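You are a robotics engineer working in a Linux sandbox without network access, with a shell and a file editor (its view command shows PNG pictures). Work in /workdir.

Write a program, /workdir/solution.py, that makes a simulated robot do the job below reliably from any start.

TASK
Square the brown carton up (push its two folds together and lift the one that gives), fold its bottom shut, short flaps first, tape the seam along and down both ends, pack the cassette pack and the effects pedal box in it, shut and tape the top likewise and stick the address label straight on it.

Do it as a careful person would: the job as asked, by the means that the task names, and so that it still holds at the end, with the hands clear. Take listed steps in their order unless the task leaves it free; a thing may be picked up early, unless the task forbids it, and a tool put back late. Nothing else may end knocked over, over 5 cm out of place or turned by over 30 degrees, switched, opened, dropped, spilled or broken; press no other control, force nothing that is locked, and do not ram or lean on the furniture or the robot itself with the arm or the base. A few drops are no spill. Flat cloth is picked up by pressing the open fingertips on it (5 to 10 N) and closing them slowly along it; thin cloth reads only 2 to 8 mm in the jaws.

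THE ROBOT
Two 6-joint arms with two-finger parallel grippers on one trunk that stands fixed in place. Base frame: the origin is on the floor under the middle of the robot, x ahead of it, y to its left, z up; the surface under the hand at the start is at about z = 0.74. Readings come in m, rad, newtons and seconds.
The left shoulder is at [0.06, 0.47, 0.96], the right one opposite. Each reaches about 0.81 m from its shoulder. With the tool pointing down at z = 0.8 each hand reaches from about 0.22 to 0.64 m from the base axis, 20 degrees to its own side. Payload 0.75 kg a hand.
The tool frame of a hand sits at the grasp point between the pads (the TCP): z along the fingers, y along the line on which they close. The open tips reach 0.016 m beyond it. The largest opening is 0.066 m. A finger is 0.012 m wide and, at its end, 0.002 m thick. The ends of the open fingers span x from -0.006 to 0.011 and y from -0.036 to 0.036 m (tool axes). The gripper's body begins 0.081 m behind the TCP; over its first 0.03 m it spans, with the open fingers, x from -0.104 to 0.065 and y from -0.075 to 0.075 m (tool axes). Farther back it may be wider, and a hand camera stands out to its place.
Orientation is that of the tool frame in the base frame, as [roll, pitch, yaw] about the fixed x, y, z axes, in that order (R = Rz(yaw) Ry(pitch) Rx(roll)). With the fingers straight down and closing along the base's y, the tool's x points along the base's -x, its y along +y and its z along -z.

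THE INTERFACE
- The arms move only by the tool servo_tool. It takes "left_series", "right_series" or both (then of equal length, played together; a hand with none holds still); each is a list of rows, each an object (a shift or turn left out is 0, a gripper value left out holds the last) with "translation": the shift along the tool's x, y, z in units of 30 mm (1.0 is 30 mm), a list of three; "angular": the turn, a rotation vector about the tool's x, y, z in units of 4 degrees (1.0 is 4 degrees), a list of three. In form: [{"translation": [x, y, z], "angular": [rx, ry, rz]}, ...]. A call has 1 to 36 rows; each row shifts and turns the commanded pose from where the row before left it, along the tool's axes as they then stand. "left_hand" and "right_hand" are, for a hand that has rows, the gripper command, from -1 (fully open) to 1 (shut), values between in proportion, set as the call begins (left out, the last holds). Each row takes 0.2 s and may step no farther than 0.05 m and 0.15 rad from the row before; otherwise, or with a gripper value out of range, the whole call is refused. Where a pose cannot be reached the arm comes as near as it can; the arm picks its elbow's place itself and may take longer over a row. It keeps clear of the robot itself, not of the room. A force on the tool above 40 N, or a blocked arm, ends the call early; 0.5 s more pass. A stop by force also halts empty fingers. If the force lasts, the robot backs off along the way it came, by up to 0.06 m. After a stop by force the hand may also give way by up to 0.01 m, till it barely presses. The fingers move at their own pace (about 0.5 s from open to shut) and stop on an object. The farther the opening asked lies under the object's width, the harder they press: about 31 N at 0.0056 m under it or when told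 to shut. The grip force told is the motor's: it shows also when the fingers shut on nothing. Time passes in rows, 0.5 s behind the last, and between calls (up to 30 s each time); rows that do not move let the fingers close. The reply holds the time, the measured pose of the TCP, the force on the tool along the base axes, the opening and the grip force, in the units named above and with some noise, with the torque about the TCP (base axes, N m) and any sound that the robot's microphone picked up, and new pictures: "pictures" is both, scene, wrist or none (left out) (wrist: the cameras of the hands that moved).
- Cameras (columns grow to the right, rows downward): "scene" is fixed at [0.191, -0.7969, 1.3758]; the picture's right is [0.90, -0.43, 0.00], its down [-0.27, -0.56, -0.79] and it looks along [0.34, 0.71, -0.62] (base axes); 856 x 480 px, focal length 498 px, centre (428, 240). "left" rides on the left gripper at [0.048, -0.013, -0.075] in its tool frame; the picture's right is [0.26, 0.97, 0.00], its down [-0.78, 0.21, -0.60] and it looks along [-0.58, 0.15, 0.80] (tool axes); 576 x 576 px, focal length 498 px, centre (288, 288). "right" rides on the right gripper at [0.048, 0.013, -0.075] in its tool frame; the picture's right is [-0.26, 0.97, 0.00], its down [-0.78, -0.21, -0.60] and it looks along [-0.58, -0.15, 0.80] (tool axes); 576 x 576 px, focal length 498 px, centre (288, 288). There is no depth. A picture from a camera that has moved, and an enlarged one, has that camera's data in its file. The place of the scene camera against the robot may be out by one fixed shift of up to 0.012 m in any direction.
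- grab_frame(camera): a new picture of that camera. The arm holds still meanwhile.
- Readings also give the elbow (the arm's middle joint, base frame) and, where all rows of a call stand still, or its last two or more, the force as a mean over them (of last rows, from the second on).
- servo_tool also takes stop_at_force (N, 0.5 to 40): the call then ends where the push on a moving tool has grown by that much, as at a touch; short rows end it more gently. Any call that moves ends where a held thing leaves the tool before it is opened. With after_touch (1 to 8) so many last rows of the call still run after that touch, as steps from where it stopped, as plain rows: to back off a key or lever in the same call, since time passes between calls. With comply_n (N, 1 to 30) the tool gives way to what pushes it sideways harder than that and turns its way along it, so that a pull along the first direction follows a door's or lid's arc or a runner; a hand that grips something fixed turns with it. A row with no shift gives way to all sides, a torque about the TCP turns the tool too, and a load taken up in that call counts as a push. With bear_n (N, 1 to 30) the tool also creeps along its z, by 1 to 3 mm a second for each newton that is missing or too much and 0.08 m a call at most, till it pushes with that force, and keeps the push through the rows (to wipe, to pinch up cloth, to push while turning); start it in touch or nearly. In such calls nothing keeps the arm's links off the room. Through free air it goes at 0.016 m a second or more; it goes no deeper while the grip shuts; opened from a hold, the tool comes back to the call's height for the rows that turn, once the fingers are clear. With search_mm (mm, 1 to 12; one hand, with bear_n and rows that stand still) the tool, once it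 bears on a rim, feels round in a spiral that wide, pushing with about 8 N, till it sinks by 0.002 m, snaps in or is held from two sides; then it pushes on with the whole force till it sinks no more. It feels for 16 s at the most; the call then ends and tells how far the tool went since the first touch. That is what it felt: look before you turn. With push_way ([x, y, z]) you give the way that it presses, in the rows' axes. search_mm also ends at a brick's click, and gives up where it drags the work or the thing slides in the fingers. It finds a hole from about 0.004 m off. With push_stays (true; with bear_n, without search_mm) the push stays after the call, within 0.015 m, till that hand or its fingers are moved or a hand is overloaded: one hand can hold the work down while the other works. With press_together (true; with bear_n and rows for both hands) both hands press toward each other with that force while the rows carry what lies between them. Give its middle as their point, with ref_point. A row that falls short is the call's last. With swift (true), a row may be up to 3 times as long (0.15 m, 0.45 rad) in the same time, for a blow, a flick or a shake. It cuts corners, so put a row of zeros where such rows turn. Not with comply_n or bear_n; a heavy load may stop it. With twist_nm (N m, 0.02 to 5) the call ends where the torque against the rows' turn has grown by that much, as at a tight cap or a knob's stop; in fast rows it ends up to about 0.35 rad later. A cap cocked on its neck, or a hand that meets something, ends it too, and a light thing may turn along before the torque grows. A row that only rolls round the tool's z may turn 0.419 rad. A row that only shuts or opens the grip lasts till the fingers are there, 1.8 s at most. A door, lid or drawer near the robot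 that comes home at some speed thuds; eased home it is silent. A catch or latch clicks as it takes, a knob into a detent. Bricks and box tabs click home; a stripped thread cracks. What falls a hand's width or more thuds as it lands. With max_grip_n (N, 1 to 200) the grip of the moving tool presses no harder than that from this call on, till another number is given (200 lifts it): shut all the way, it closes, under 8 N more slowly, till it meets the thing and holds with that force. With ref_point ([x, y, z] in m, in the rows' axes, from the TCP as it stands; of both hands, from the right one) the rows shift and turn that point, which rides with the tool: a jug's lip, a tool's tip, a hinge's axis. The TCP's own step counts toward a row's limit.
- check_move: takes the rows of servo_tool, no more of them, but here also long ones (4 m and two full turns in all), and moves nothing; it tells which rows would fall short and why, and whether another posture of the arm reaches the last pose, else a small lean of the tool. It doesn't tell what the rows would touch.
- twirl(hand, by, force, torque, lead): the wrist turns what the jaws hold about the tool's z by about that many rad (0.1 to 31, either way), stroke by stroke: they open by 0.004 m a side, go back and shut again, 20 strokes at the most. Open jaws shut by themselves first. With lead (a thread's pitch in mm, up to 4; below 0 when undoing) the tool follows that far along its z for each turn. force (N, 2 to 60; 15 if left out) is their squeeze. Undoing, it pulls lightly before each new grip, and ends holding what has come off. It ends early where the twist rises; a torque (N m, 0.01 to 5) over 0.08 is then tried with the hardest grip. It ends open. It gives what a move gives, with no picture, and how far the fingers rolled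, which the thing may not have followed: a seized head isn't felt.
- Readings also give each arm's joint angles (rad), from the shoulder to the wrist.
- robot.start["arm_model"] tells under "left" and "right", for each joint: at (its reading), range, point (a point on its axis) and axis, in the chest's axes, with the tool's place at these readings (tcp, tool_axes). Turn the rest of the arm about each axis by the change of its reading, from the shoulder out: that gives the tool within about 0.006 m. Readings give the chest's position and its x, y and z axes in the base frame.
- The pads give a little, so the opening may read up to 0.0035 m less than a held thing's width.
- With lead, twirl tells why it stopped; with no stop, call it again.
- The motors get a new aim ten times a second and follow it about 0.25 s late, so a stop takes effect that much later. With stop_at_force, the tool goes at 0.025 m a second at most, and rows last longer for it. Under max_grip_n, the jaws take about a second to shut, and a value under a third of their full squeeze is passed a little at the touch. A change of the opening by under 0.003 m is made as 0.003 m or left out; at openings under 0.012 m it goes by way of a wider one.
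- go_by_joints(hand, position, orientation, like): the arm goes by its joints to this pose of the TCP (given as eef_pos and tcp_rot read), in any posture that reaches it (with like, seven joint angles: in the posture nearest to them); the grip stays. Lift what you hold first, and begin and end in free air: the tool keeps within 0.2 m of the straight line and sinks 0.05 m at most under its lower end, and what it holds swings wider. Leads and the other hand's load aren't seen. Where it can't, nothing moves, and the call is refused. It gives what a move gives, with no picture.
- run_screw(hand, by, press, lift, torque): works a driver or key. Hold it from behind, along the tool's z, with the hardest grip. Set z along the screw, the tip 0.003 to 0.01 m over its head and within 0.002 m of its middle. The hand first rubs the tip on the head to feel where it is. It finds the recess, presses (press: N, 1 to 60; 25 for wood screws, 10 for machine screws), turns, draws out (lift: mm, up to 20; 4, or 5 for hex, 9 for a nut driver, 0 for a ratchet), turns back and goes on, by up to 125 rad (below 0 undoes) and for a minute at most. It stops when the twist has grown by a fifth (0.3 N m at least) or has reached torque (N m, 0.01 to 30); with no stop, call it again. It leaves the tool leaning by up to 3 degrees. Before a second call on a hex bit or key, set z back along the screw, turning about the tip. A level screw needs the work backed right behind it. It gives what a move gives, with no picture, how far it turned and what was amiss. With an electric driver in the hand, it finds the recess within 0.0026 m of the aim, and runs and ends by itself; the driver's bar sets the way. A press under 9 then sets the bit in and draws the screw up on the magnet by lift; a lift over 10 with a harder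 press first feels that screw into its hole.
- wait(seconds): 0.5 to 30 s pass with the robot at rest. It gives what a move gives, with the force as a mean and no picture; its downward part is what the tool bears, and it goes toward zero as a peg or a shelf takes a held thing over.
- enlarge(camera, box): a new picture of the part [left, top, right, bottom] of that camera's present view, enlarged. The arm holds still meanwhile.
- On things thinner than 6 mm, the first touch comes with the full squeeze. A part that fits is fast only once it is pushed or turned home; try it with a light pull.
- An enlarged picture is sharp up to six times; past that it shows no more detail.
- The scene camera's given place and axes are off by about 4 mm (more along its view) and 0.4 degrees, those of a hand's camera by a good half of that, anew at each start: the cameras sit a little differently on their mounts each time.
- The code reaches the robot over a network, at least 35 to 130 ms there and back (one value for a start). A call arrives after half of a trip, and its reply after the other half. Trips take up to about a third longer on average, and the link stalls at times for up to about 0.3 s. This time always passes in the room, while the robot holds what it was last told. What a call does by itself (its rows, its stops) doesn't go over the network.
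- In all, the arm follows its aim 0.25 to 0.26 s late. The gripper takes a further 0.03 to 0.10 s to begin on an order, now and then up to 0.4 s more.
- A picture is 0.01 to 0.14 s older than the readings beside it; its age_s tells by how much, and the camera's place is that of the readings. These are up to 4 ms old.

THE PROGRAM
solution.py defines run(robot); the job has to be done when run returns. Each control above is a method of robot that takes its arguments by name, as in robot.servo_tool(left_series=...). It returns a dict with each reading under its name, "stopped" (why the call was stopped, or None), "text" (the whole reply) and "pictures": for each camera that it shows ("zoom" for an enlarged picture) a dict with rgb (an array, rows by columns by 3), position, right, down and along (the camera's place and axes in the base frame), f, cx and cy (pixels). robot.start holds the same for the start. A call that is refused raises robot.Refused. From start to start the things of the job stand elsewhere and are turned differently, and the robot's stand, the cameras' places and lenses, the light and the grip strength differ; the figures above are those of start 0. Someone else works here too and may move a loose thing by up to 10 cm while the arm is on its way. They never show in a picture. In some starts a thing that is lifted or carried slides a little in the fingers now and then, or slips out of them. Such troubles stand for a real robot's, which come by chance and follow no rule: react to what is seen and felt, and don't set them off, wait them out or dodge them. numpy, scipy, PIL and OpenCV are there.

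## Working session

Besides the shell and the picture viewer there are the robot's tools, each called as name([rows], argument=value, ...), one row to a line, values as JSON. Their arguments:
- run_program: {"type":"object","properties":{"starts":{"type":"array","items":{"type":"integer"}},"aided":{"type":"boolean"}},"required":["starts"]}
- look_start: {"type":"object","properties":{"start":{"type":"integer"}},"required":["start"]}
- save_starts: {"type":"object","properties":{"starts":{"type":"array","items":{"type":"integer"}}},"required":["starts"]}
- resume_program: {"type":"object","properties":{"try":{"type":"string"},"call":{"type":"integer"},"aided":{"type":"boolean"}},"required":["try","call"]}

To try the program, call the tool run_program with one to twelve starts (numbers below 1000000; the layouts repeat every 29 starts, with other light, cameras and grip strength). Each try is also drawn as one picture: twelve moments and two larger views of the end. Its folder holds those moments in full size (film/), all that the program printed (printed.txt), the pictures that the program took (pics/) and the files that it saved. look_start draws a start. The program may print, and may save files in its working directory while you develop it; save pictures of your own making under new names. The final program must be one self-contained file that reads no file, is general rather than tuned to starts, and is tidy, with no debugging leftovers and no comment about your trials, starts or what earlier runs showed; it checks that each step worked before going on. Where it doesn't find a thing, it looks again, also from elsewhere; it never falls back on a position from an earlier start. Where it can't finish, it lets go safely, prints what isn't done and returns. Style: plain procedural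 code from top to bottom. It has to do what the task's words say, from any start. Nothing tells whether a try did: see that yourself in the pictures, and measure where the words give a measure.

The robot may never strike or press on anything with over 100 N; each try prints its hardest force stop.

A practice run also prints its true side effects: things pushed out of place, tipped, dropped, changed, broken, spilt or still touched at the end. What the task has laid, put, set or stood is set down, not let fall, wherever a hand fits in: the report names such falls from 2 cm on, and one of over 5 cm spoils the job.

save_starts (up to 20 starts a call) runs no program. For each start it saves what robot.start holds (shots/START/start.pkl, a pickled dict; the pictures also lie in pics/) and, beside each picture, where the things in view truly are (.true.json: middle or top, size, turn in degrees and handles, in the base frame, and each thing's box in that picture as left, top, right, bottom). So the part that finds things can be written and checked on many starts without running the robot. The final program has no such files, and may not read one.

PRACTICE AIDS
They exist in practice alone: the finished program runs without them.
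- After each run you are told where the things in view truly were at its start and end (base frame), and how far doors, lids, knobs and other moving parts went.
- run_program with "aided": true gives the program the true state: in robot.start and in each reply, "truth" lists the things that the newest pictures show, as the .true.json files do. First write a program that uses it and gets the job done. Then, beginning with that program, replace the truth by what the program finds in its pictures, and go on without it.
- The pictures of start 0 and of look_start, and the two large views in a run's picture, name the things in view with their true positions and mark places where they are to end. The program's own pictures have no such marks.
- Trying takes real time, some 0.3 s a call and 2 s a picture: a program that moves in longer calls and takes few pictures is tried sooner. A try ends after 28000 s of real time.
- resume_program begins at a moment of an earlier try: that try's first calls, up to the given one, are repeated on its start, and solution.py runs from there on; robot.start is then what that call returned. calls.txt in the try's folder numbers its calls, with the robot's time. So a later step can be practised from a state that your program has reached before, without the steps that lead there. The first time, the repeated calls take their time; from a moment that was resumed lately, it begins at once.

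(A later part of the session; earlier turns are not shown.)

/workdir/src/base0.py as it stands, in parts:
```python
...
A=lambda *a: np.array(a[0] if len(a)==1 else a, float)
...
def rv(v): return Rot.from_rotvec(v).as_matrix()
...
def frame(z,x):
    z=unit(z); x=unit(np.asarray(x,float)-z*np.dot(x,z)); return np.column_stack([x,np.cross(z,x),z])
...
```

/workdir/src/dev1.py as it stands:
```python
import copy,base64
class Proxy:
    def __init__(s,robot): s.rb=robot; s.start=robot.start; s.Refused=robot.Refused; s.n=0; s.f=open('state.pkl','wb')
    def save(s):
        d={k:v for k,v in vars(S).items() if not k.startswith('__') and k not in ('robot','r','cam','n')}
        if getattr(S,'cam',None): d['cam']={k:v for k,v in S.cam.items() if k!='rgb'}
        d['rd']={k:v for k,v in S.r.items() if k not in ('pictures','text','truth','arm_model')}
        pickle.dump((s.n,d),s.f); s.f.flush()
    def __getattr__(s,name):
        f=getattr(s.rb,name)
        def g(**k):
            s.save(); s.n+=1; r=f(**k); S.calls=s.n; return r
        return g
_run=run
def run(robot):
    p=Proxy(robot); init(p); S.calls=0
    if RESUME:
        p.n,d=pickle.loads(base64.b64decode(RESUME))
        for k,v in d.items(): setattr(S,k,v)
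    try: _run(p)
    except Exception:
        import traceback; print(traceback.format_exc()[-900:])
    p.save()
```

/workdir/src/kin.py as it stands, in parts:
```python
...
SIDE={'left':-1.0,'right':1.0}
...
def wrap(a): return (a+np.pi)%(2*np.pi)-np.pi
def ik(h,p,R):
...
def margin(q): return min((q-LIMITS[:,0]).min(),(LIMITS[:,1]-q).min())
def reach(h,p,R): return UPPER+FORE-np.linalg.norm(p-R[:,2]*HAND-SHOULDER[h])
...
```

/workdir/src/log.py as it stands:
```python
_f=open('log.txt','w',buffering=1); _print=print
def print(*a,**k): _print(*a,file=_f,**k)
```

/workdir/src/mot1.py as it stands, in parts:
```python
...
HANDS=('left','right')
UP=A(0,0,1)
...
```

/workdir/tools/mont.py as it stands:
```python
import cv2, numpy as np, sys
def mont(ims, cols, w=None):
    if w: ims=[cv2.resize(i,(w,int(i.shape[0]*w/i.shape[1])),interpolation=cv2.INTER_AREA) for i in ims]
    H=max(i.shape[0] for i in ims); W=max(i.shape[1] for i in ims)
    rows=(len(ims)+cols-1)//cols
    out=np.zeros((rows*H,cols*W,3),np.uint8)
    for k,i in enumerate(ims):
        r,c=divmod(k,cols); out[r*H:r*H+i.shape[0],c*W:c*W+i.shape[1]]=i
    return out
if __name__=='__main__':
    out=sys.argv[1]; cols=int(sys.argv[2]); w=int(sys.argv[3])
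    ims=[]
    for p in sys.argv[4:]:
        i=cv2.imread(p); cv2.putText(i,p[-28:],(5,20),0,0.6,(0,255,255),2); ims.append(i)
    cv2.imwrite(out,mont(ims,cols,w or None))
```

View /workdir/view/a.png

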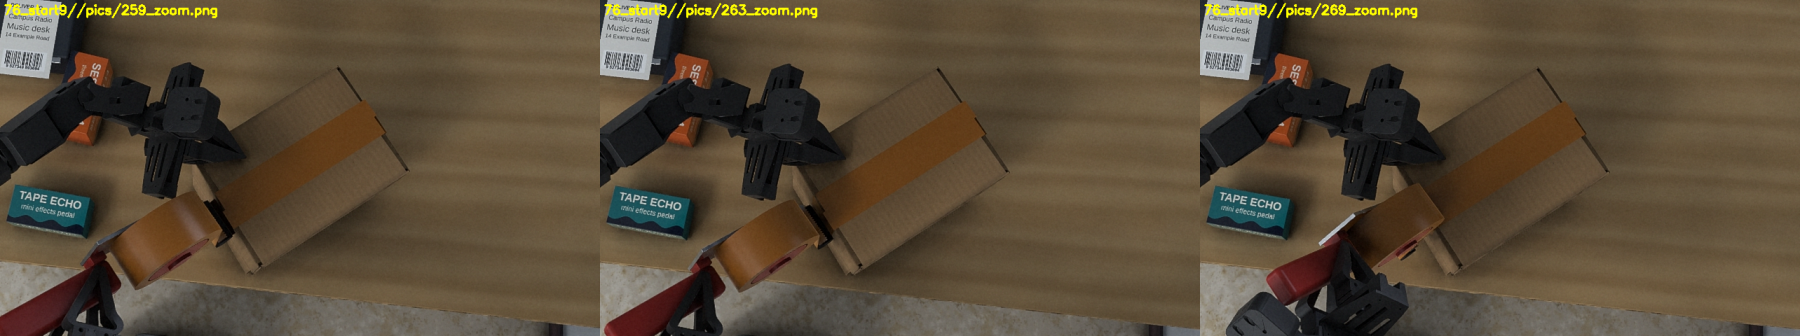

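```bash
cd /workdir; cat src/clamp0.py; echo ----; cat exp/c2.py; echo ----; cat exp/s1.py; echo ----; cat exp/p1.py; echo; echo ---; cat exp/f11.py
```

```text
def clamp(h,c,u,half,phi,tau=np.radians(38)):
    v=np.cross(UP,u); d=-SIDE[h]*u; e=UP*np.cos(phi)+v*np.sin(phi)
    R=frame(d*np.cos(tau)-e*np.sin(tau),e)
    return c-d*half-R@A(0.008,0,0.016),R
def squeeze(u,F):
    for h in HANDS: S.push[h]=-SIDE[h]*u*F
    both(lambda h,t:S.cmd[h],range(2))
def cpose(T):
    a=np.radians(T['brown carton']['yaw']); return A(T['brown carton']['centre']),A(np.cos(a),np.sin(a),0)
----
def run(robot):
    q=np.pi/4
    T=snap(A(0.46,-0.147,0.8)); c,u=cpose(T); c[2]=0.74+0.077; c=c+u*0.008
    mboth(lambda h:clamp(h,c,u,0.13,-q)); settle('left'); settle('right'); shb('pre')
    for half in (0.110,0.104,0.098):
        mboth(lambda h:clamp(h,c,u,half,-q),step=0.005); shb(half)
    squeeze(u,5); shb('sq'); snap(c)
    mboth(lambda h:clamp(h,c+UP*0.085,u,0.098,-q),step=0.01); shb(); snap(c)
    both(lambda h,t:clamp(h,c+UP*0.085,u,0.098,t),np.linspace(-q,q,19)[1:]); shb(); snap(c); print(S.q)
----
def run(robot):
    a=np.radians(-90); u=A(np.cos(a),np.sin(a),0); v=A(-u[1],u[0],0); c=A(0.49,-0.055,0.74)
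    hz=unit(v+0.55*u); Rl=frame(hz*0.72-UP*0.69,np.cross(UP,hz)); 
    tip=c+u*0.015-v*0.14; pl=tip-Rl[:,2]*0.016
    jmv('left',pl+UP*0.12,Rl,grip=1); mv('left',pl+UP*0.02); settle('left'); touch('left',coarse=0.016); sh('left'); z0=meas(S.r,'left')[0][2]
    mv('left',A(pl[0],pl[1],z0+0.0055)); settle('left'); sh('left'); pic('left')
    mv('left',S.cmd['left'][0]+v*0.02,step=0.003); sh('left'); pic('left'); tr(S.r)
    mv('left',S.cmd['left'][0]-UP*0.012,step=0.004); sh('left'); pic('left'); T=snap(c+u*0.07); c=A(T['brown carton']['centre']); c[2]=0.74
    Rr=frame(-u*np.cos(0.7)-UP*np.sin(0.7),v); low=Rr[:,1]*np.sign(-Rr[2,1])*0.034+Rr[:,2]*0.016
    p=c+u*0.275-v*0.02-low
    jmv('right',p+UP*0.1,Rr,grip=-1); mv('right',p+UP*0.02); settle('right'); touch('right',coarse=0.016); sh('right')
    mv('right',S.cmd['right'][0]-u*0.035+UP*0.003,step=0.004); sh('right'); snap(c+u*0.07)
    for a0,a1 in ((0,10),(10,25),(25,50),(50,90)):
        P=[]
        for a in np.radians(np.arange(a0+2.5,a1+1,2.5)):
            P.append((c+u*0.105-v*0.02+0.135*(u*np.cos(a)+UP*np.sin(a))-low,Rr))
        play(right=P); sh('right'); sh('left'); T=snap(c+u*0.07)
        if T['brown carton left wall']['now']<a1*0.4: break
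----
def run(robot):
    T=snap(A(0.46,-0.147,0.8)); c,u=cpose(T); v=np.cross(UP,u)
    mboth(lambda h:(S.cmd[h][0]+UP*0.16-SIDE[h]*u*-0.04,S.cmd[h][1]))
    b=A(T['brown carton back wall']['centre']); print(b)
    for s in (1,-1):
        R=frame(v,u*s); print(s,ik('right',b-v*0.06,R), ik('right',A(0.42,-0.175,0.93),Rz(-np.pi/2)@rv(-u*np.pi/2)@R))
    R=frame(v,u); Rt=rv(-u*0.3)@R
    jmv('right',b-v*0.17+UP*0.12,Rt,grip=-1); mv('right',(b-v*0.16+UP*0.01,Rt),(b-v*0.12,rv(-u*0.15)@R),(b-v*0.09,R)); settle('right'); pic('right')
    mv('right',b-v*0.058,step=0.008); settle('right'); mv('right',S.cmd['right'][0],grip=1); sh('right'); pic('right'); snap(c)
    p=S.cmd['right'][0]
    mv('right',p+UP*0.08,step=0.01); sh('right'); snap(c)
    R2=rv(-u*np.pi/2)@R
    mv('right',(A(0.47,-0.17,0.99),R2),turn=0.08); sh('right'); snap(c)
    mv('right',(A(0.42,-0.185,0.97),Rz(-np.pi/2)@R2),turn=0.08); sh('right'); snap(c)
    mv('right',A(0.42,-0.185,0.923),step=0.008); sh('right'); snap(c)
    mv('right',S.cmd['right'][0],grip=0); mv('right',S.cmd['right'][0]+UP*0.12); snap(c)

---
def run(robot):
    w=0.066; S.ang=dict(B=0,near=0,far=0)
    jmv('left',*creaser(-0.06,0.1,35,w),grip=opening(w)); mv('left',creaser(-0.02,0.062,35,w)); settle('left')
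    go('left',[creaser(*k,w) for k in keys([(-0.02,0.062,35),(0.005,0.062,35),(0.02,0.057,35),(0.042,0.04,25)],4)]); snap(S.c)
    go('left',[creaser(*k,w) for k in keys([(0.042,0.04,25),(0.048,0.0,22)],5)]); snap(S.c)
    go('left',[creaser(*k,w) for k in keys([(0.048,0.0,22),(0.05,-0.03,22)],5)]); snap(S.c)
    for w in (0.052,0.04,0.028,0.016):
        go('left',[creaser(w*0.93-0.002,-0.032,22,w)],lg=opening(w))
    look(); robot.wait(seconds=12); snap(S.c); pic('left')
    go('left',[creaser(*k,0.055) for k in keys([(0.016,-0.032,22),(0.045,-0.03,22),(0.04,0.03,25),(0.0,0.06,35)],3)],lg=opening(0.055)); look()
```

```bash
cd /workdir; cat > src/clamp1.py <<'EOF'
def clamp(h,C,yaw,th,gap=0.0,F=0.0,tau=45,up={'left':1,'right':1}):
    d=dirn(yaw); inw=d*SIDE[h]; e=rv(d*np.radians(th))@UP; la=np.radians(tau)*np.cos(np.radians(th))
    R=frame(inw*np.cos(la)-e*np.sin(la),-e*up[h]); tip=max((R@A(x,0,0.016) for x in (-0.006,0.008)),key=lambda t:t@inw)
    return C-inw*(0.1085+gap)-tip,R,inw*F
EOF
cat > tools/fplan.py <<'EOF'
exec(open('/workdir/tools/dev.py').read()); UP=A(0,0,1); HANDS=('left','right')
def dirn(a): return A(np.cos(np.radians(a)),np.sin(np.radians(a)),0)
exec(open('src/clamp1.py').read())
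def track(h,P):
    out=[]
    for b in (0,1):
        s=ik(h,*P[0][:2])
        if not s: return None
        q=s[b]; m=margin(q); Q=[q]; jump=0; rc=1
        for p in P[1:]:
            s=ik(h,*p[:2]); rc=min(rc,reach(h,*p[:2]))
            if not s: return 'reach'
            q2=min(s,key=lambda x:np.abs(wrap(x-q)).sum()); q2=q+wrap(q2-q); jump=max(jump,np.abs(q2-q).max()); q=q2; m=min(m,margin(q)); Q.append(q)
        out.append((round(m,2),round(jump,2),round(rc,3),np.degrees(Q[0][3:]).round(),np.degrees(Q[-1][3:]).round()))
    return max(out,key=lambda x:x[0])
for sg in (1,-1):
  for upv in (1,-1):
   for C1,y1 in ((A(0.43,-0.12,0.92),100),(A(0.42,-0.15,0.92),110)):
    C0=A(0.458,-0.137,0.853); C2=A(0.45,-0.13,0.805)
    K=[(C0,129,0),(C0+UP*0.04,129,0),(C1,y1,0),(C1,y1,sg*180),(C2+UP*0.04,129,sg*180),(C2,129,sg*180)]
    for h in HANDS:
        P=[clamp(h,a[0]+(b[0]-a[0])*t,a[1]+(b[1]-a[1])*t,a[2]+(b[2]-a[2])*t,up={h:upv}) for a,b in zip(K,K[1:]) for t in np.linspace(0,1,37)]
        print(sg,upv,y1,h,track(h,P))
EOF
python3 tools/fplan.py
```

```text
1 1 100 left (np.float64(-1.49), np.float64(0.95), np.float64(0.11), array([ 33.,  12., -38.]), array([  73.,    7., -260.]))
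1 1 100 right (np.float64(0.16), np.float64(0.17), np.float64(0.021), array([  40.,   99., -118.]), array([40., 93., 58.]))
1 1 110 left (np.float64(-3.77), np.float64(0.58), np.float64(0.129), array([ 33.,  12., -38.]), array([-287.,    7.,  100.]))
1 1 110 right (np.float64(0.16), np.float64(0.14), np.float64(0.021), array([  40.,   99., -118.]), array([40., 93., 58.]))
1 -1 100 left (np.float64(-1.28), np.float64(0.96), np.float64(0.111), array([ 34.,  12., 140.]), array([ 70.,   7., -77.]))
1 -1 100 right (np.float64(0.04), np.float64(0.17), np.float64(0.021), array([-140.,  -99., -118.]), array([-140.,  -93.,   58.]))
1 -1 110 left (np.float64(-3.93), np.float64(0.57), np.float64(0.131), array([ 34.,  12., 140.]), array([-290.,    7.,  283.]))
1 -1 110 right (np.float64(-0.14), np.float64(0.14), np.float64(0.021), array([-140.,  -99., -118.]), array([-140.,  -93.,   58.]))
-1 1 100 left (np.float64(-1.28), np.float64(0.96), np.float64(0.111), array([ 33.,  12., -38.]), array([ 73.,   7., 100.]))
-1 1 100 right (np.float64(0.04), np.float64(0.17), np.float64(0.021), array([-140.,  -99.,   62.]), array([-140.,  -93., -122.]))
-1 1 110 left (np.float64(-1.37), np.float64(0.57), np.float64(0.131), array([-147.,  -12.,  142.]), array([253.,  -7., -80.]))
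-1 1 110 right (np.float64(-0.14), np.float64(0.14), np.float64(0.021), array([-140.,  -99.,   62.]), array([-140.,  -93., -122.]))
-1 -1 100 left (np.float64(-3.05), np.float64(0.95), np.float64(0.11), array([-146.,  -12.,  -40.]), array([-110.,   -7.,  103.]))
-1 -1 100 right (np.float64(0.16), np.float64(0.17), np.float64(0.021), array([40., 99., 62.]), array([  40.,   93., -122.]))
-1 -1 110 left (np.float64(-1.43), np.float64(0.58), np.float64(0.129), array([-146.,  -12.,  -40.]), array([ 250.,   -7., -257.]))
-1 -1 110 right (np.float64(0.16), np.float64(0.14), np.float64(0.021), array([40., 99., 62.]), array([  40.,   93., -122.]))
```

```bash
cd /workdir; ls; ls src exp tools; wc -l src/*.py exp/t1[34].py; cat mk.sh
```

```text
__pycache__
exp
mk.sh
pics
runs
shots
solution.py
src
start0
tools
view
exp:
c1.py
c2.py
cal1.py
e1.py
e2.py
e3.py
e4.py
f1.py
f10.py
f11.py
f12.py
f13.py
f14.py
f2.py
f3.py
f4.py
f5.py
f6.py
f7.py
f8.py
f9.py
g1.py
g2.py
id1.py
id2.py
id3.py
k1.py
p1.py
s1.py
s2.py
s3.py
t1.py
t10.py
t11.py
t12.py
t13.py
t14.py
t2.py
t3.py
t4.py
t5.py
t6.py
t7.py
t8.py
t9.py

src:
base0.py
clamp0.py
clamp1.py
dev1.py
fold0.py
fold1.py
gun0.py
kin.py
log.py
mot0.py
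mot1.py
mot2.py
off9.py
tape0.py

tools:
cal.py
cal2.py
cal3.py
coll.py
dev.py
dry.py
fplan.py
last.sh
mont.py
ov.py
plan.py
rd.py
st.py
stiff.py
stiff2.py
stiff3.py
tplan.py
tplan2.py
   41 src/base0.py
    9 src/clamp0.py
    4 src/clamp1.py
   23 src/dev1.py
   45 src/fold0.py
   18 src/fold1.py
   31 src/gun0.py
   43 src/kin.py
    2 src/log.py
   95 src/mot0.py
  125 src/mot1.py
   28 src/mot2.py
   16 src/off9.py
   22 src/tape0.py
   20 exp/t13.py
    9 exp/t14.py
  531 total
#!/usr/bin/env python3
# usage: mk.sh [-r try call] files...
import sys,pickle,base64,py_compile
a=sys.argv[1:]; res=''
if a[0]=='-r':
    f=open(f'/workdir/runs/{a[1]}/state.pkl','rb'); want=int(a[2]); got=None
    try:
        while True:
            x=pickle.load(f)
            if x[0]==want and got is None: got=x
            if got is not None and 'T' not in got[1] and 'T' in x[1]: got[1]['T']=x[1]['T']
    except EOFError: pass
    res=base64.b64encode(pickle.dumps(got)).decode(); assert got; a=a[3:]
s=''.join(open('/workdir/'+f).read() for f in ['src/base0.py','src/log.py','src/kin.py','src/mot1.py']+a)
s+=f'RESUME={res!r}\n'+open('/workdir/src/dev1.py').read()
open('/workdir/solution.py','w').write(s); py_compile.compile('/workdir/solution.py',doraise=True)
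import os; os.system('python3 /workdir/tools/dry.py')
```

```bash
cd /workdir; cat src/base0.py src/log.py src/kin.py src/mot1.py src/mot2.py src/off9.py src/dev1.py
```

```text
import numpy as np, cv2, json, pickle
from scipy.spatial.transform import Rotation as Rot
np.set_printoptions(precision=4, suppress=True, linewidth=200)
A=lambda *a: np.array(a[0] if len(a)==1 else a, float)
def unit(v):
    v=np.asarray(v,float); return v/np.linalg.norm(v)
def rv(v): return Rot.from_rotvec(v).as_matrix()
def vr(R): return Rot.from_matrix(R).as_rotvec()
def Rz(a): return rv([0,0,a])
def frame(z,x):
    z=unit(z); x=unit(np.asarray(x,float)-z*np.dot(x,z)); return np.column_stack([x,np.cross(z,x),z])
def meas(r,h): return A(r[h+'_eef_pos']), Rot.from_euler('xyz',r[h+'_tcp_rot']).as_matrix()
class S: pass
def init(robot):
    S.robot=robot; S.r=robot.start; S.n=0
    S.cmd={h:meas(S.r,h) for h in ('left','right')}
def rows_to(p,R,path):
    rows=[]
    for p2,R2 in path:
        rows.append({'translation':[float(x) for x in R.T@(p2-p)/0.03],'angular':[float(x) for x in vr(R.T@R2)/np.radians(4)]})
        p,R=p2,R2
    return rows
def line(p,R,p2,R2,step=0.03,turn=0.12,n=None):
    w=vr(R.T@R2)
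    n=n or max(1,int(np.ceil(max(np.linalg.norm(p2-p)/step,np.linalg.norm(w)/turn))))
    return [(p+(p2-p)*k/n,R@rv(w*k/n)) for k in range(1,n+1)]
def show(tag=''):
    r=S.r
    for h in ('left','right'):
        p,R=meas(r,h); pc,Rc=S.cmd[h]
        print(tag,h,'p',p,'err',p-pc,np.degrees(vr(R@Rc.T)).round(1),'F',r[h+'_contact_force'],'w',r[h+'_width'],'stop',r['stopped'])
def move(h,p2,R2=None,grip=None,step=0.03,turn=0.12,**kw):
    p,R=S.cmd[h]
    if R2 is None: R2=R
    path=line(p,R,A(p2),R2,step,turn)
    for i in range(0,len(path),36):
        a={h+'_series':rows_to(*S.cmd[h],path[i:i+36])}
        if grip is not None: a[h+'_hand']=grip
        S.r=S.robot.servo_tool(**a,**kw); S.cmd[h]=path[i:i+36][-1]
    return S.r
def truth(r): return {t['name']:t for t in r.get('truth',[])}
_f=open('log.txt','w',buffering=1); _print=print
def print(*a,**k): _print(*a,file=_f,**k)
def Ry(a): return rv([0,a,0])
def Rx(a): return rv([a,0,0])
SIDE={'left':-1.0,'right':1.0}
SHOULDER={'left':A(0.06,0.47,0.96),'right':A(0.06,-0.47,0.96)}
UPPER,BEND,FORE,HAND=0.30585,0.1959,0.3,0.1997
LIMITS=A([[-3.05,3.05],[-1.815,1.22],[0.035,3.10],[-3.05,3.05],[-1.83,2.199],[-3.05,3.05]])
def joints(r,h):
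    q=A(r[h+'_joint angles'])[[0,1,3,4,5,6]]; s=SIDE[h]
    return q*A(s,1,1,s,1,s)
def fk(h,q):
    B=Rz(q[0]); e=SHOULDER[h]+B@Ry(q[1]+BEND)@A(0,0,UPPER)
    F=B@Ry(q[1]+q[2]); w=e+F[:,2]*FORE
    R=F@Rz(q[3])@Ry(q[4])@Rz(q[5])
    return w+R[:,2]*HAND,R,e,w
def wrap(a): return (a+np.pi)%(2*np.pi)-np.pi
def ik(h,p,R):
    d=p-R[:,2]*HAND-SHOULDER[h]; D=np.linalg.norm(d)
    if D>=UPPER+FORE-1e-4 or D<0.03: return []
    q0=np.arctan2(d[1],d[0]); el=np.arctan2(np.hypot(d[0],d[1]),d[2])
    a=np.arccos((UPPER**2+D*D-FORE**2)/(2*UPPER*D)); b=np.arccos((FORE**2+D*D-UPPER**2)/(2*FORE*D))
    q1=el-a-BEND; q2=el+b-q1
    M=(Rz(q0)@Ry(q1+q2)).T@R
    q4=np.arccos(np.clip(M[2,2],-1,1)); q3=np.arctan2(M[1,2],M[0,2]); q5=np.arctan2(M[2,1],-M[2,0])
    return [A(q0,q1,q2,q3,q4,q5),A(q0,q1,q2,wrap(q3+np.pi),-q4,wrap(q5+np.pi))]
def margin(q): return min((q-LIMITS[:,0]).min(),(LIMITS[:,1]-q).min())
def reach(h,p,R): return UPPER+FORE-np.linalg.norm(p-R[:,2]*HAND-SHOULDER[h])
def project(cam,P):
    d=A(P)-cam['position']; z=d@A(cam['along'])
    return np.stack([cam['cx']+cam['f']*(d@A(cam['right']))/z,cam['cy']+cam['f']*(d@A(cam['down']))/z],-1)
def ray(cam,px):
    px=A(px); return A(cam['along'])+((px[...,0:1]-cam['cx'])*A(cam['right'])+(px[...,1:2]-cam['cy'])*A(cam['down']))/cam['f']
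def on_plane(cam,px,z):
    d=ray(cam,px); return A(cam['position'])+d*((z-cam['position'][2])/d[...,2:3])
def zoom(P,half=0.15,camera='scene',cam=None):
    cam=cam or S.cam
    c=project(cam,P); s=half*cam['f']/((A(P)-cam['position'])@A(cam['along']))
    H,W=(480,856) if camera=='scene' else (576,576)
    box=[int(max(0,c[0]-s*W/H)),int(max(0,c[1]-s)),int(min(W,c[0]+s*W/H)),int(min(H,c[1]+s))]
    return S.robot.enlarge(camera=camera,box=box)
def jac(h,q):
    p,R,e,w=fk(h,q); B=Rz(q[0]); F=B@Ry(q[1]+q[2])
    ax=[A(0,0,1),B[:,1],B[:,1],F[:,2],(F@Rz(q[3]))[:,1],R[:,2]]; at=[SHOULDER[h],SHOULDER[h],e,w,w,w]
    return np.array([np.r_[np.cross(a,p-o),a] for a,o in zip(ax,at)]).T
import re
HANDS=('left','right')
UP=A(0,0,1)
DOWN=frame([0,0,-1],[-1,0,0])
PLAY=A(0.0025,0.019,0.0065,0.004,0.004,0.003); SAG=A(-0.001,0.007,0.003,0.003,0.002,-0.001)
STIFF=A(200,150,150,45,50,10)
_init=init
def init(robot):
    _init(robot); S.sent=dict(S.cmd); S.q={h:joints(S.r,h) for h in HANDS}
    S.way={h:np.zeros(6) for h in HANDS}; S.sag={h:np.zeros(6) for h in HANDS}
    S.push={h:np.zeros(3) for h in HANDS}
    S.cam=robot.start['pictures'].get('scene')
def nearest(h,p,R,q):
    s=ik(h,p,R)
    if not s: return None
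    return min(s,key=lambda x:np.abs(wrap(x-q))[3:].sum())
def lead(h,p,R):
    q=nearest(h,p,R,S.q[h])
    if q is None or margin(q)<0:
        print('UNREACHABLE',h,p,R[:,2],reach(h,p,R),q); raise RuntimeError('unreachable')
    S.way[h]=np.clip(S.way[h]+wrap(q-S.q[h])/0.0015,-1,1); S.q[h]=q
    return fk(h,q+PLAY*S.way[h]-S.sag[h]+jac(h,q)[:3].T@S.push[h]/STIFF)[:2]
def play(left=None,right=None,lg=None,rg=None,**kw):
    S.robot.save()
    paths={h:list(p) for h,p in (('left',left),('right',right)) if p}
    n=max(len(p) for p in paths.values())
    last={h:S.sent[h] for h in paths}; out={h:[] for h in paths}
    for k in range(n):
        nxt={h:lead(h,*p[min(k,len(p)-1)]) for h,p in paths.items()}
        m=max(len(line(*last[h],*nxt[h],0.048,0.145)) for h in paths)
        for h in paths: out[h]+=line(*last[h],*nxt[h],n=m)
        last=nxt
    n=len(out[h]); pics=kw.pop('pictures',None)
    for h in paths: S.cmd[h]=paths[h][-1]
    for i in range(0,n,36):
        a={}
        for h,g in (('left',lg),('right',rg)):
            if h in paths:
                a[h+'_series']=rows_to(*S.sent[h],out[h][i:i+36])
                if g is not None: a[h+'_hand']=g
        if pics and i+36>=n: a['pictures']=pics
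        S.r=S.robot.servo_tool(**a,**kw); S.n+=1
        for h in paths: S.sent[h]=out[h][i:i+36][-1]
        L=[l for l in S.r['text'].split('\n') if not re.match(r'(left|right)_(eef_pos|tcp_rot|contact_force|torque|width|gripper_force|joint angles|elbow)|chest|time_s|(left|right) joints allow|stopped|stops so far',l)]
        if L: print('   text:',L)
        if 'out of reach' in S.r['text']: raise RuntimeError('desync')
        if S.r['stopped']:
            print('STOPPED',S.r['stopped'][:90])
            for h in paths: S.cmd[h]=meas(S.r,h); S.sent[h]=_meas(S.r,h); S.q[h]=joints(S.r,h); S.way[h]*=0; S.sag[h]*=0
            break
    return S.r
def path(h,*way,step=0.03,turn=0.12):
    p,R=S.cmd[h]; out=[]
    for w in way:
        p2,R2=w if isinstance(w,tuple) else (w,R)
        out+=line(p,R,A(p2),R2,step,turn); p,R=A(p2),R2
    return out
def mv(h,*way,grip=None,step=0.03,turn=0.12,**kw):
    return play(**{h:path(h,*way,step=step,turn=turn),h[0]+'g':grip},**kw)
def settle(h,n=2,tol=0.0012):
    for k in range(n):
        p,R=meas(S.r,h)
        if np.linalg.norm(p-S.cmd[h][0])<tol: return
        q=nearest(h,p,R,S.q[h]); S.sag[h]=S.sag[h]+wrap(q-S.q[h]); S.q[h]=q
        play(**{h:[S.cmd[h]]})
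def jpath(h,p2,R2,flip=None):
    q=joints(S.r,h); p,R=S.cmd[h]
    q=min(ik(h,p,R),key=lambda s:np.abs(wrap(s-q)).sum())
    s=[x for x in ik(h,A(p2),R2) if margin(x)>0]
    q2=min(s,key=lambda s:np.abs(s-q).sum()) if flip is None else ik(h,A(p2),R2)[flip]
    n=2
    while True:
        out=[fk(h,q+(q2-q)*k/n)[:2] for k in range(n+1)]
        if all(np.linalg.norm(a[0]-b[0])<0.04 and np.linalg.norm(vr(a[1].T@b[1]))<0.13 for a,b in zip(out,out[1:])) and np.abs(q2-q).max()/n<0.2: return out[1:]
        n+=1
def jmv(h,p2,R2,grip=None,flip=None,**kw): return play(**{h:jpath(h,p2,R2,flip),h[0]+'g':grip},**kw)
def sh(h,tag=''):
    r=S.r; p,R=meas(r,h); pc,Rc=S.cmd[h]
    print(f'[{S.calls}]',tag,h[0],'p',p.round(3),'err',((p-pc)*1000).round(1),np.degrees(vr(R@Rc.T)).round(1),'F',r[h+'_contact_force'],'w',r[h+'_width'],r[h+'_gripper_force'])
def tr(r,names=('brown carton',)):
    T=truth(r); S.T={**getattr(S,"T",{}),**T}; s=""
    for n in names:
        if n in T: t=T[n]; s+=f"{n} {t['centre']} yaw {t['yaw']} tilt {t['tilt']} | "
    for n,t in sorted(T.items()):
        if 'now' in t: w=n.split()[2:]; s+=''.join(x[0] for x in w[:2])+f"={t['now']:.0f} "
    print(f"   T[{S.calls}]:",s); return T
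def snap(P,half=0.2,names=('brown carton',)):
    r=zoom(P,half,cam=S.cam); S.n+=1; return tr(r,names)
def pic(c):
    r=S.robot.grab_frame(camera=c); S.n+=1
    if c=='scene': S.cam=r['pictures']['scene']
    return r
def opening(w): return float(np.clip(1-2*w/0.066,-1,1))
def touch(h,d=-UP,far=0.04,step=0.004,lag=0.004,coarse=0):
    if coarse: mv(h,S.cmd[h][0]+d*coarse,step=0.008)
    for k in range(int(far/step)):
        mv(h,S.cmd[h][0]+d*step)
        if (S.cmd[h][0]-meas(S.r,h)[0])@d>lag: return True
    return False
def cam_in_tool(h):
    s=SIDE[h]
    Ct=np.column_stack([[-0.26*s,0.97,0],[-0.78,-0.21*s,-0.6],[-0.58,-0.15*s,0.8]]); U,_,V=np.linalg.svd(Ct)
    return A(0.048,0.013*s,-0.075),U@V
def lookpose(h,pos,look,zmin=0.77):
    best=None; pc,Ct=cam_in_tool(h)
    for roll in np.radians(np.arange(0,360,10)):
        al=unit(look-pos); x=unit(np.cross(al,[0.3,1,0.1])); x=rv(al*roll)@x
        R=np.column_stack([x,np.cross(al,x),al])@Ct.T; p=pos-R@pc
        pts=p+A([[0,0.036,0.016],[0,-0.036,0.016],[0.065,0,-0.075],[-0.104,0,-0.1],[0.025,0.075,-0.08],[0.025,-0.075,-0.08],[-0.025,0.075,-0.08],[-0.025,-0.075,-0.08],[0.03,0.03,-0.2],[-0.03,-0.03,-0.2]])@R.T
        for q in ik(h,p,R)[:1]:
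            if pts[:,2].min()>zmin and margin(q)>0.1:
                sc=min(margin(q),reach(h,p,R)*10)-0.1*abs(q[5])-0.1*abs(q[3])
                if best is None or sc>best[0]: best=(sc,p,R)
    return best and best[1:]
def goz(h,z,tol=0.0012,n=8):
    for k in range(n):
        e=z-meas(S.r,h)[0][2]
        if abs(e)<tol: return
        mv(h,S.cmd[h][0]+UP*np.clip(e*1.2,-0.008,0.008))

def both(f,ts,**kw): return play(**{h:[f(h,t) for t in ts] for h in HANDS},**kw)
def jboth(f,**kw): return play(**{h:jpath(h,*f(h)) for h in HANDS},**kw)
def mboth(f,step=0.02,**kw): return play(**{h:path(h,f(h),step=step) for h in HANDS},**kw)
def shb(tag=''):
    for h in HANDS: sh(h,tag)
PLAY=A(0.0028,0.015,0.008,0.003,0.0045,0.0038); STIFF=A(260,290,300,48,90,12)
def droop(h,q):
    p,R,e,w=fk(h,q); t=jac(h,q).T@np.r_[-UP,np.cross(R[:,2]*0.1,UP)]
    return -t*A(0,0.018,0.017,0.08,0.045,0)-A(0,0.019*(e-SHOULDER[h])@Rz(q[0])[:,0]+0.007,0,0,0,0)
def ensure():
    if not hasattr(S,'F'):
        S.F={h:np.zeros(3) for h in HANDS}; S.at={h:A(0,0,0.016) for h in HANDS}; S.load={h:(0.0,np.zeros(3)) for h in HANDS}; S.bend={h:np.zeros(6) for h in HANDS}; S.synced={h:0 for h in HANDS}
def lead(h,p,R,F=None):
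    ensure(); q=nearest(h,p,R,S.q[h])
    if q is None or margin(q-OFF[h])<0:
        print('UNREACHABLE',h,p,R[:,2],reach(h,p,R),q); raise RuntimeError('unreachable')
    if F is not None: S.F[h]=A(F)
    J=jac(h,q); m,com=S.load[h]
    bend=J.T@np.r_[S.F[h],np.cross(R@S.at[h],S.F[h])]/STIFF
    S.way[h]=np.clip(S.way[h]+(wrap(q-S.q[h])+0.15*(bend-S.bend[h]))/0.0015,-1,1); S.q[h]=q; S.bend[h]=bend
    carry=J.T@np.r_[UP*m,np.cross(R@com,UP*m)]/STIFF
    return fk(h,q-OFF[h]+PLAY*S.way[h]-S.sag[h]+bend+carry+droop(h,q)*S.synced[h])[:2]
_play1=play
def play(*a,**k):
    r=_play1(*a,**k)
    for h in HANDS: S.cmd[h]=S.cmd[h][:2]
    return r
def sync(h):
    ensure(); p,R=_meas(S.r,h); p=p+UP*0.008
    S.r=S.robot.go_by_joints(hand=h,position=[float(x) for x in p],orientation=[float(x) for x in Rot.from_matrix(R).as_euler('xyz')],like=S.r[h+'_joint angles'])
    S.sent[h]=(p,R); S.sag[h]*=0; S.synced[h]=1; S.cmd[h]=meas(S.r,h); S.q[h]=nearest(h,*S.cmd[h],S.q[h])
def push(h,F,n=4):
    ensure(); F0=S.F[h]; return [(*S.cmd[h],F0+(A(F)-F0)*k/n) for k in range(1,n+1)]
OFF={'left':np.radians([-0.63,0.17,0.15,2.07,-0.72,-0.62]),'right':np.radians([-0.67,0.02,0.22,2.1,-1.12,1.9])}
_meas=meas; _joints=joints
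def joints(r,h): return _joints(r,h)+OFF[h]
def meas(r,h):
    q=_joints(r,h); p,R=_meas(r,h); a,Ra=fk(h,q)[:2]; b,Rb=fk(h,q+OFF[h])[:2]
    return p+b-a,Rb@Ra.T@R
def lead(h,p,R):
    q=nearest(h,p,R,S.q[h])
    if q is None or margin(q-OFF[h])<0:
        print('UNREACHABLE',h,p,R[:,2],reach(h,p,R),q); raise RuntimeError('unreachable')
    S.way[h]=np.clip(S.way[h]+wrap(q-S.q[h])/0.0015,-1,1); S.q[h]=q
    return fk(h,q-OFF[h]+PLAY*S.way[h]-S.sag[h]+jac(h,q)[:3].T@S.push[h]/STIFF)[:2]
def rebase():
    if not getattr(S,'based',0):
        for h in HANDS: S.q[h]=S.q[h]+OFF[h]; S.cmd[h]=fk(h,S.q[h])[:2]
        S.based=1
import copy,base64
class Proxy:
    def __init__(s,robot): s.rb=robot; s.start=robot.start; s.Refused=robot.Refused; s.n=0; s.f=open('state.pkl','wb')
    def save(s):
        d={k:v for k,v in vars(S).items() if not k.startswith('__') and k not in ('robot','r','cam','n')}
        if getattr(S,'cam',None): d['cam']={k:v for k,v in S.cam.items() if k!='rgb'}
        d['rd']={k:v for k,v in S.r.items() if k not in ('pictures','text','truth','arm_model')}
        pickle.dump((s.n,d),s.f); s.f.flush()
    def __getattr__(s,name):
        f=getattr(s.rb,name)
        def g(**k):
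            s.save(); s.n+=1; r=f(**k); S.calls=s.n; return r
        return g
_run=run
def run(robot):
    p=Proxy(robot); init(p); S.calls=0
    if RESUME:
        p.n,d=pickle.loads(base64.b64decode(RESUME))
        for k,v in d.items(): setattr(S,k,v)
    try: _run(p)
    except Exception:
        import traceback; print(traceback.format_exc()[-900:])
    p.save()
```

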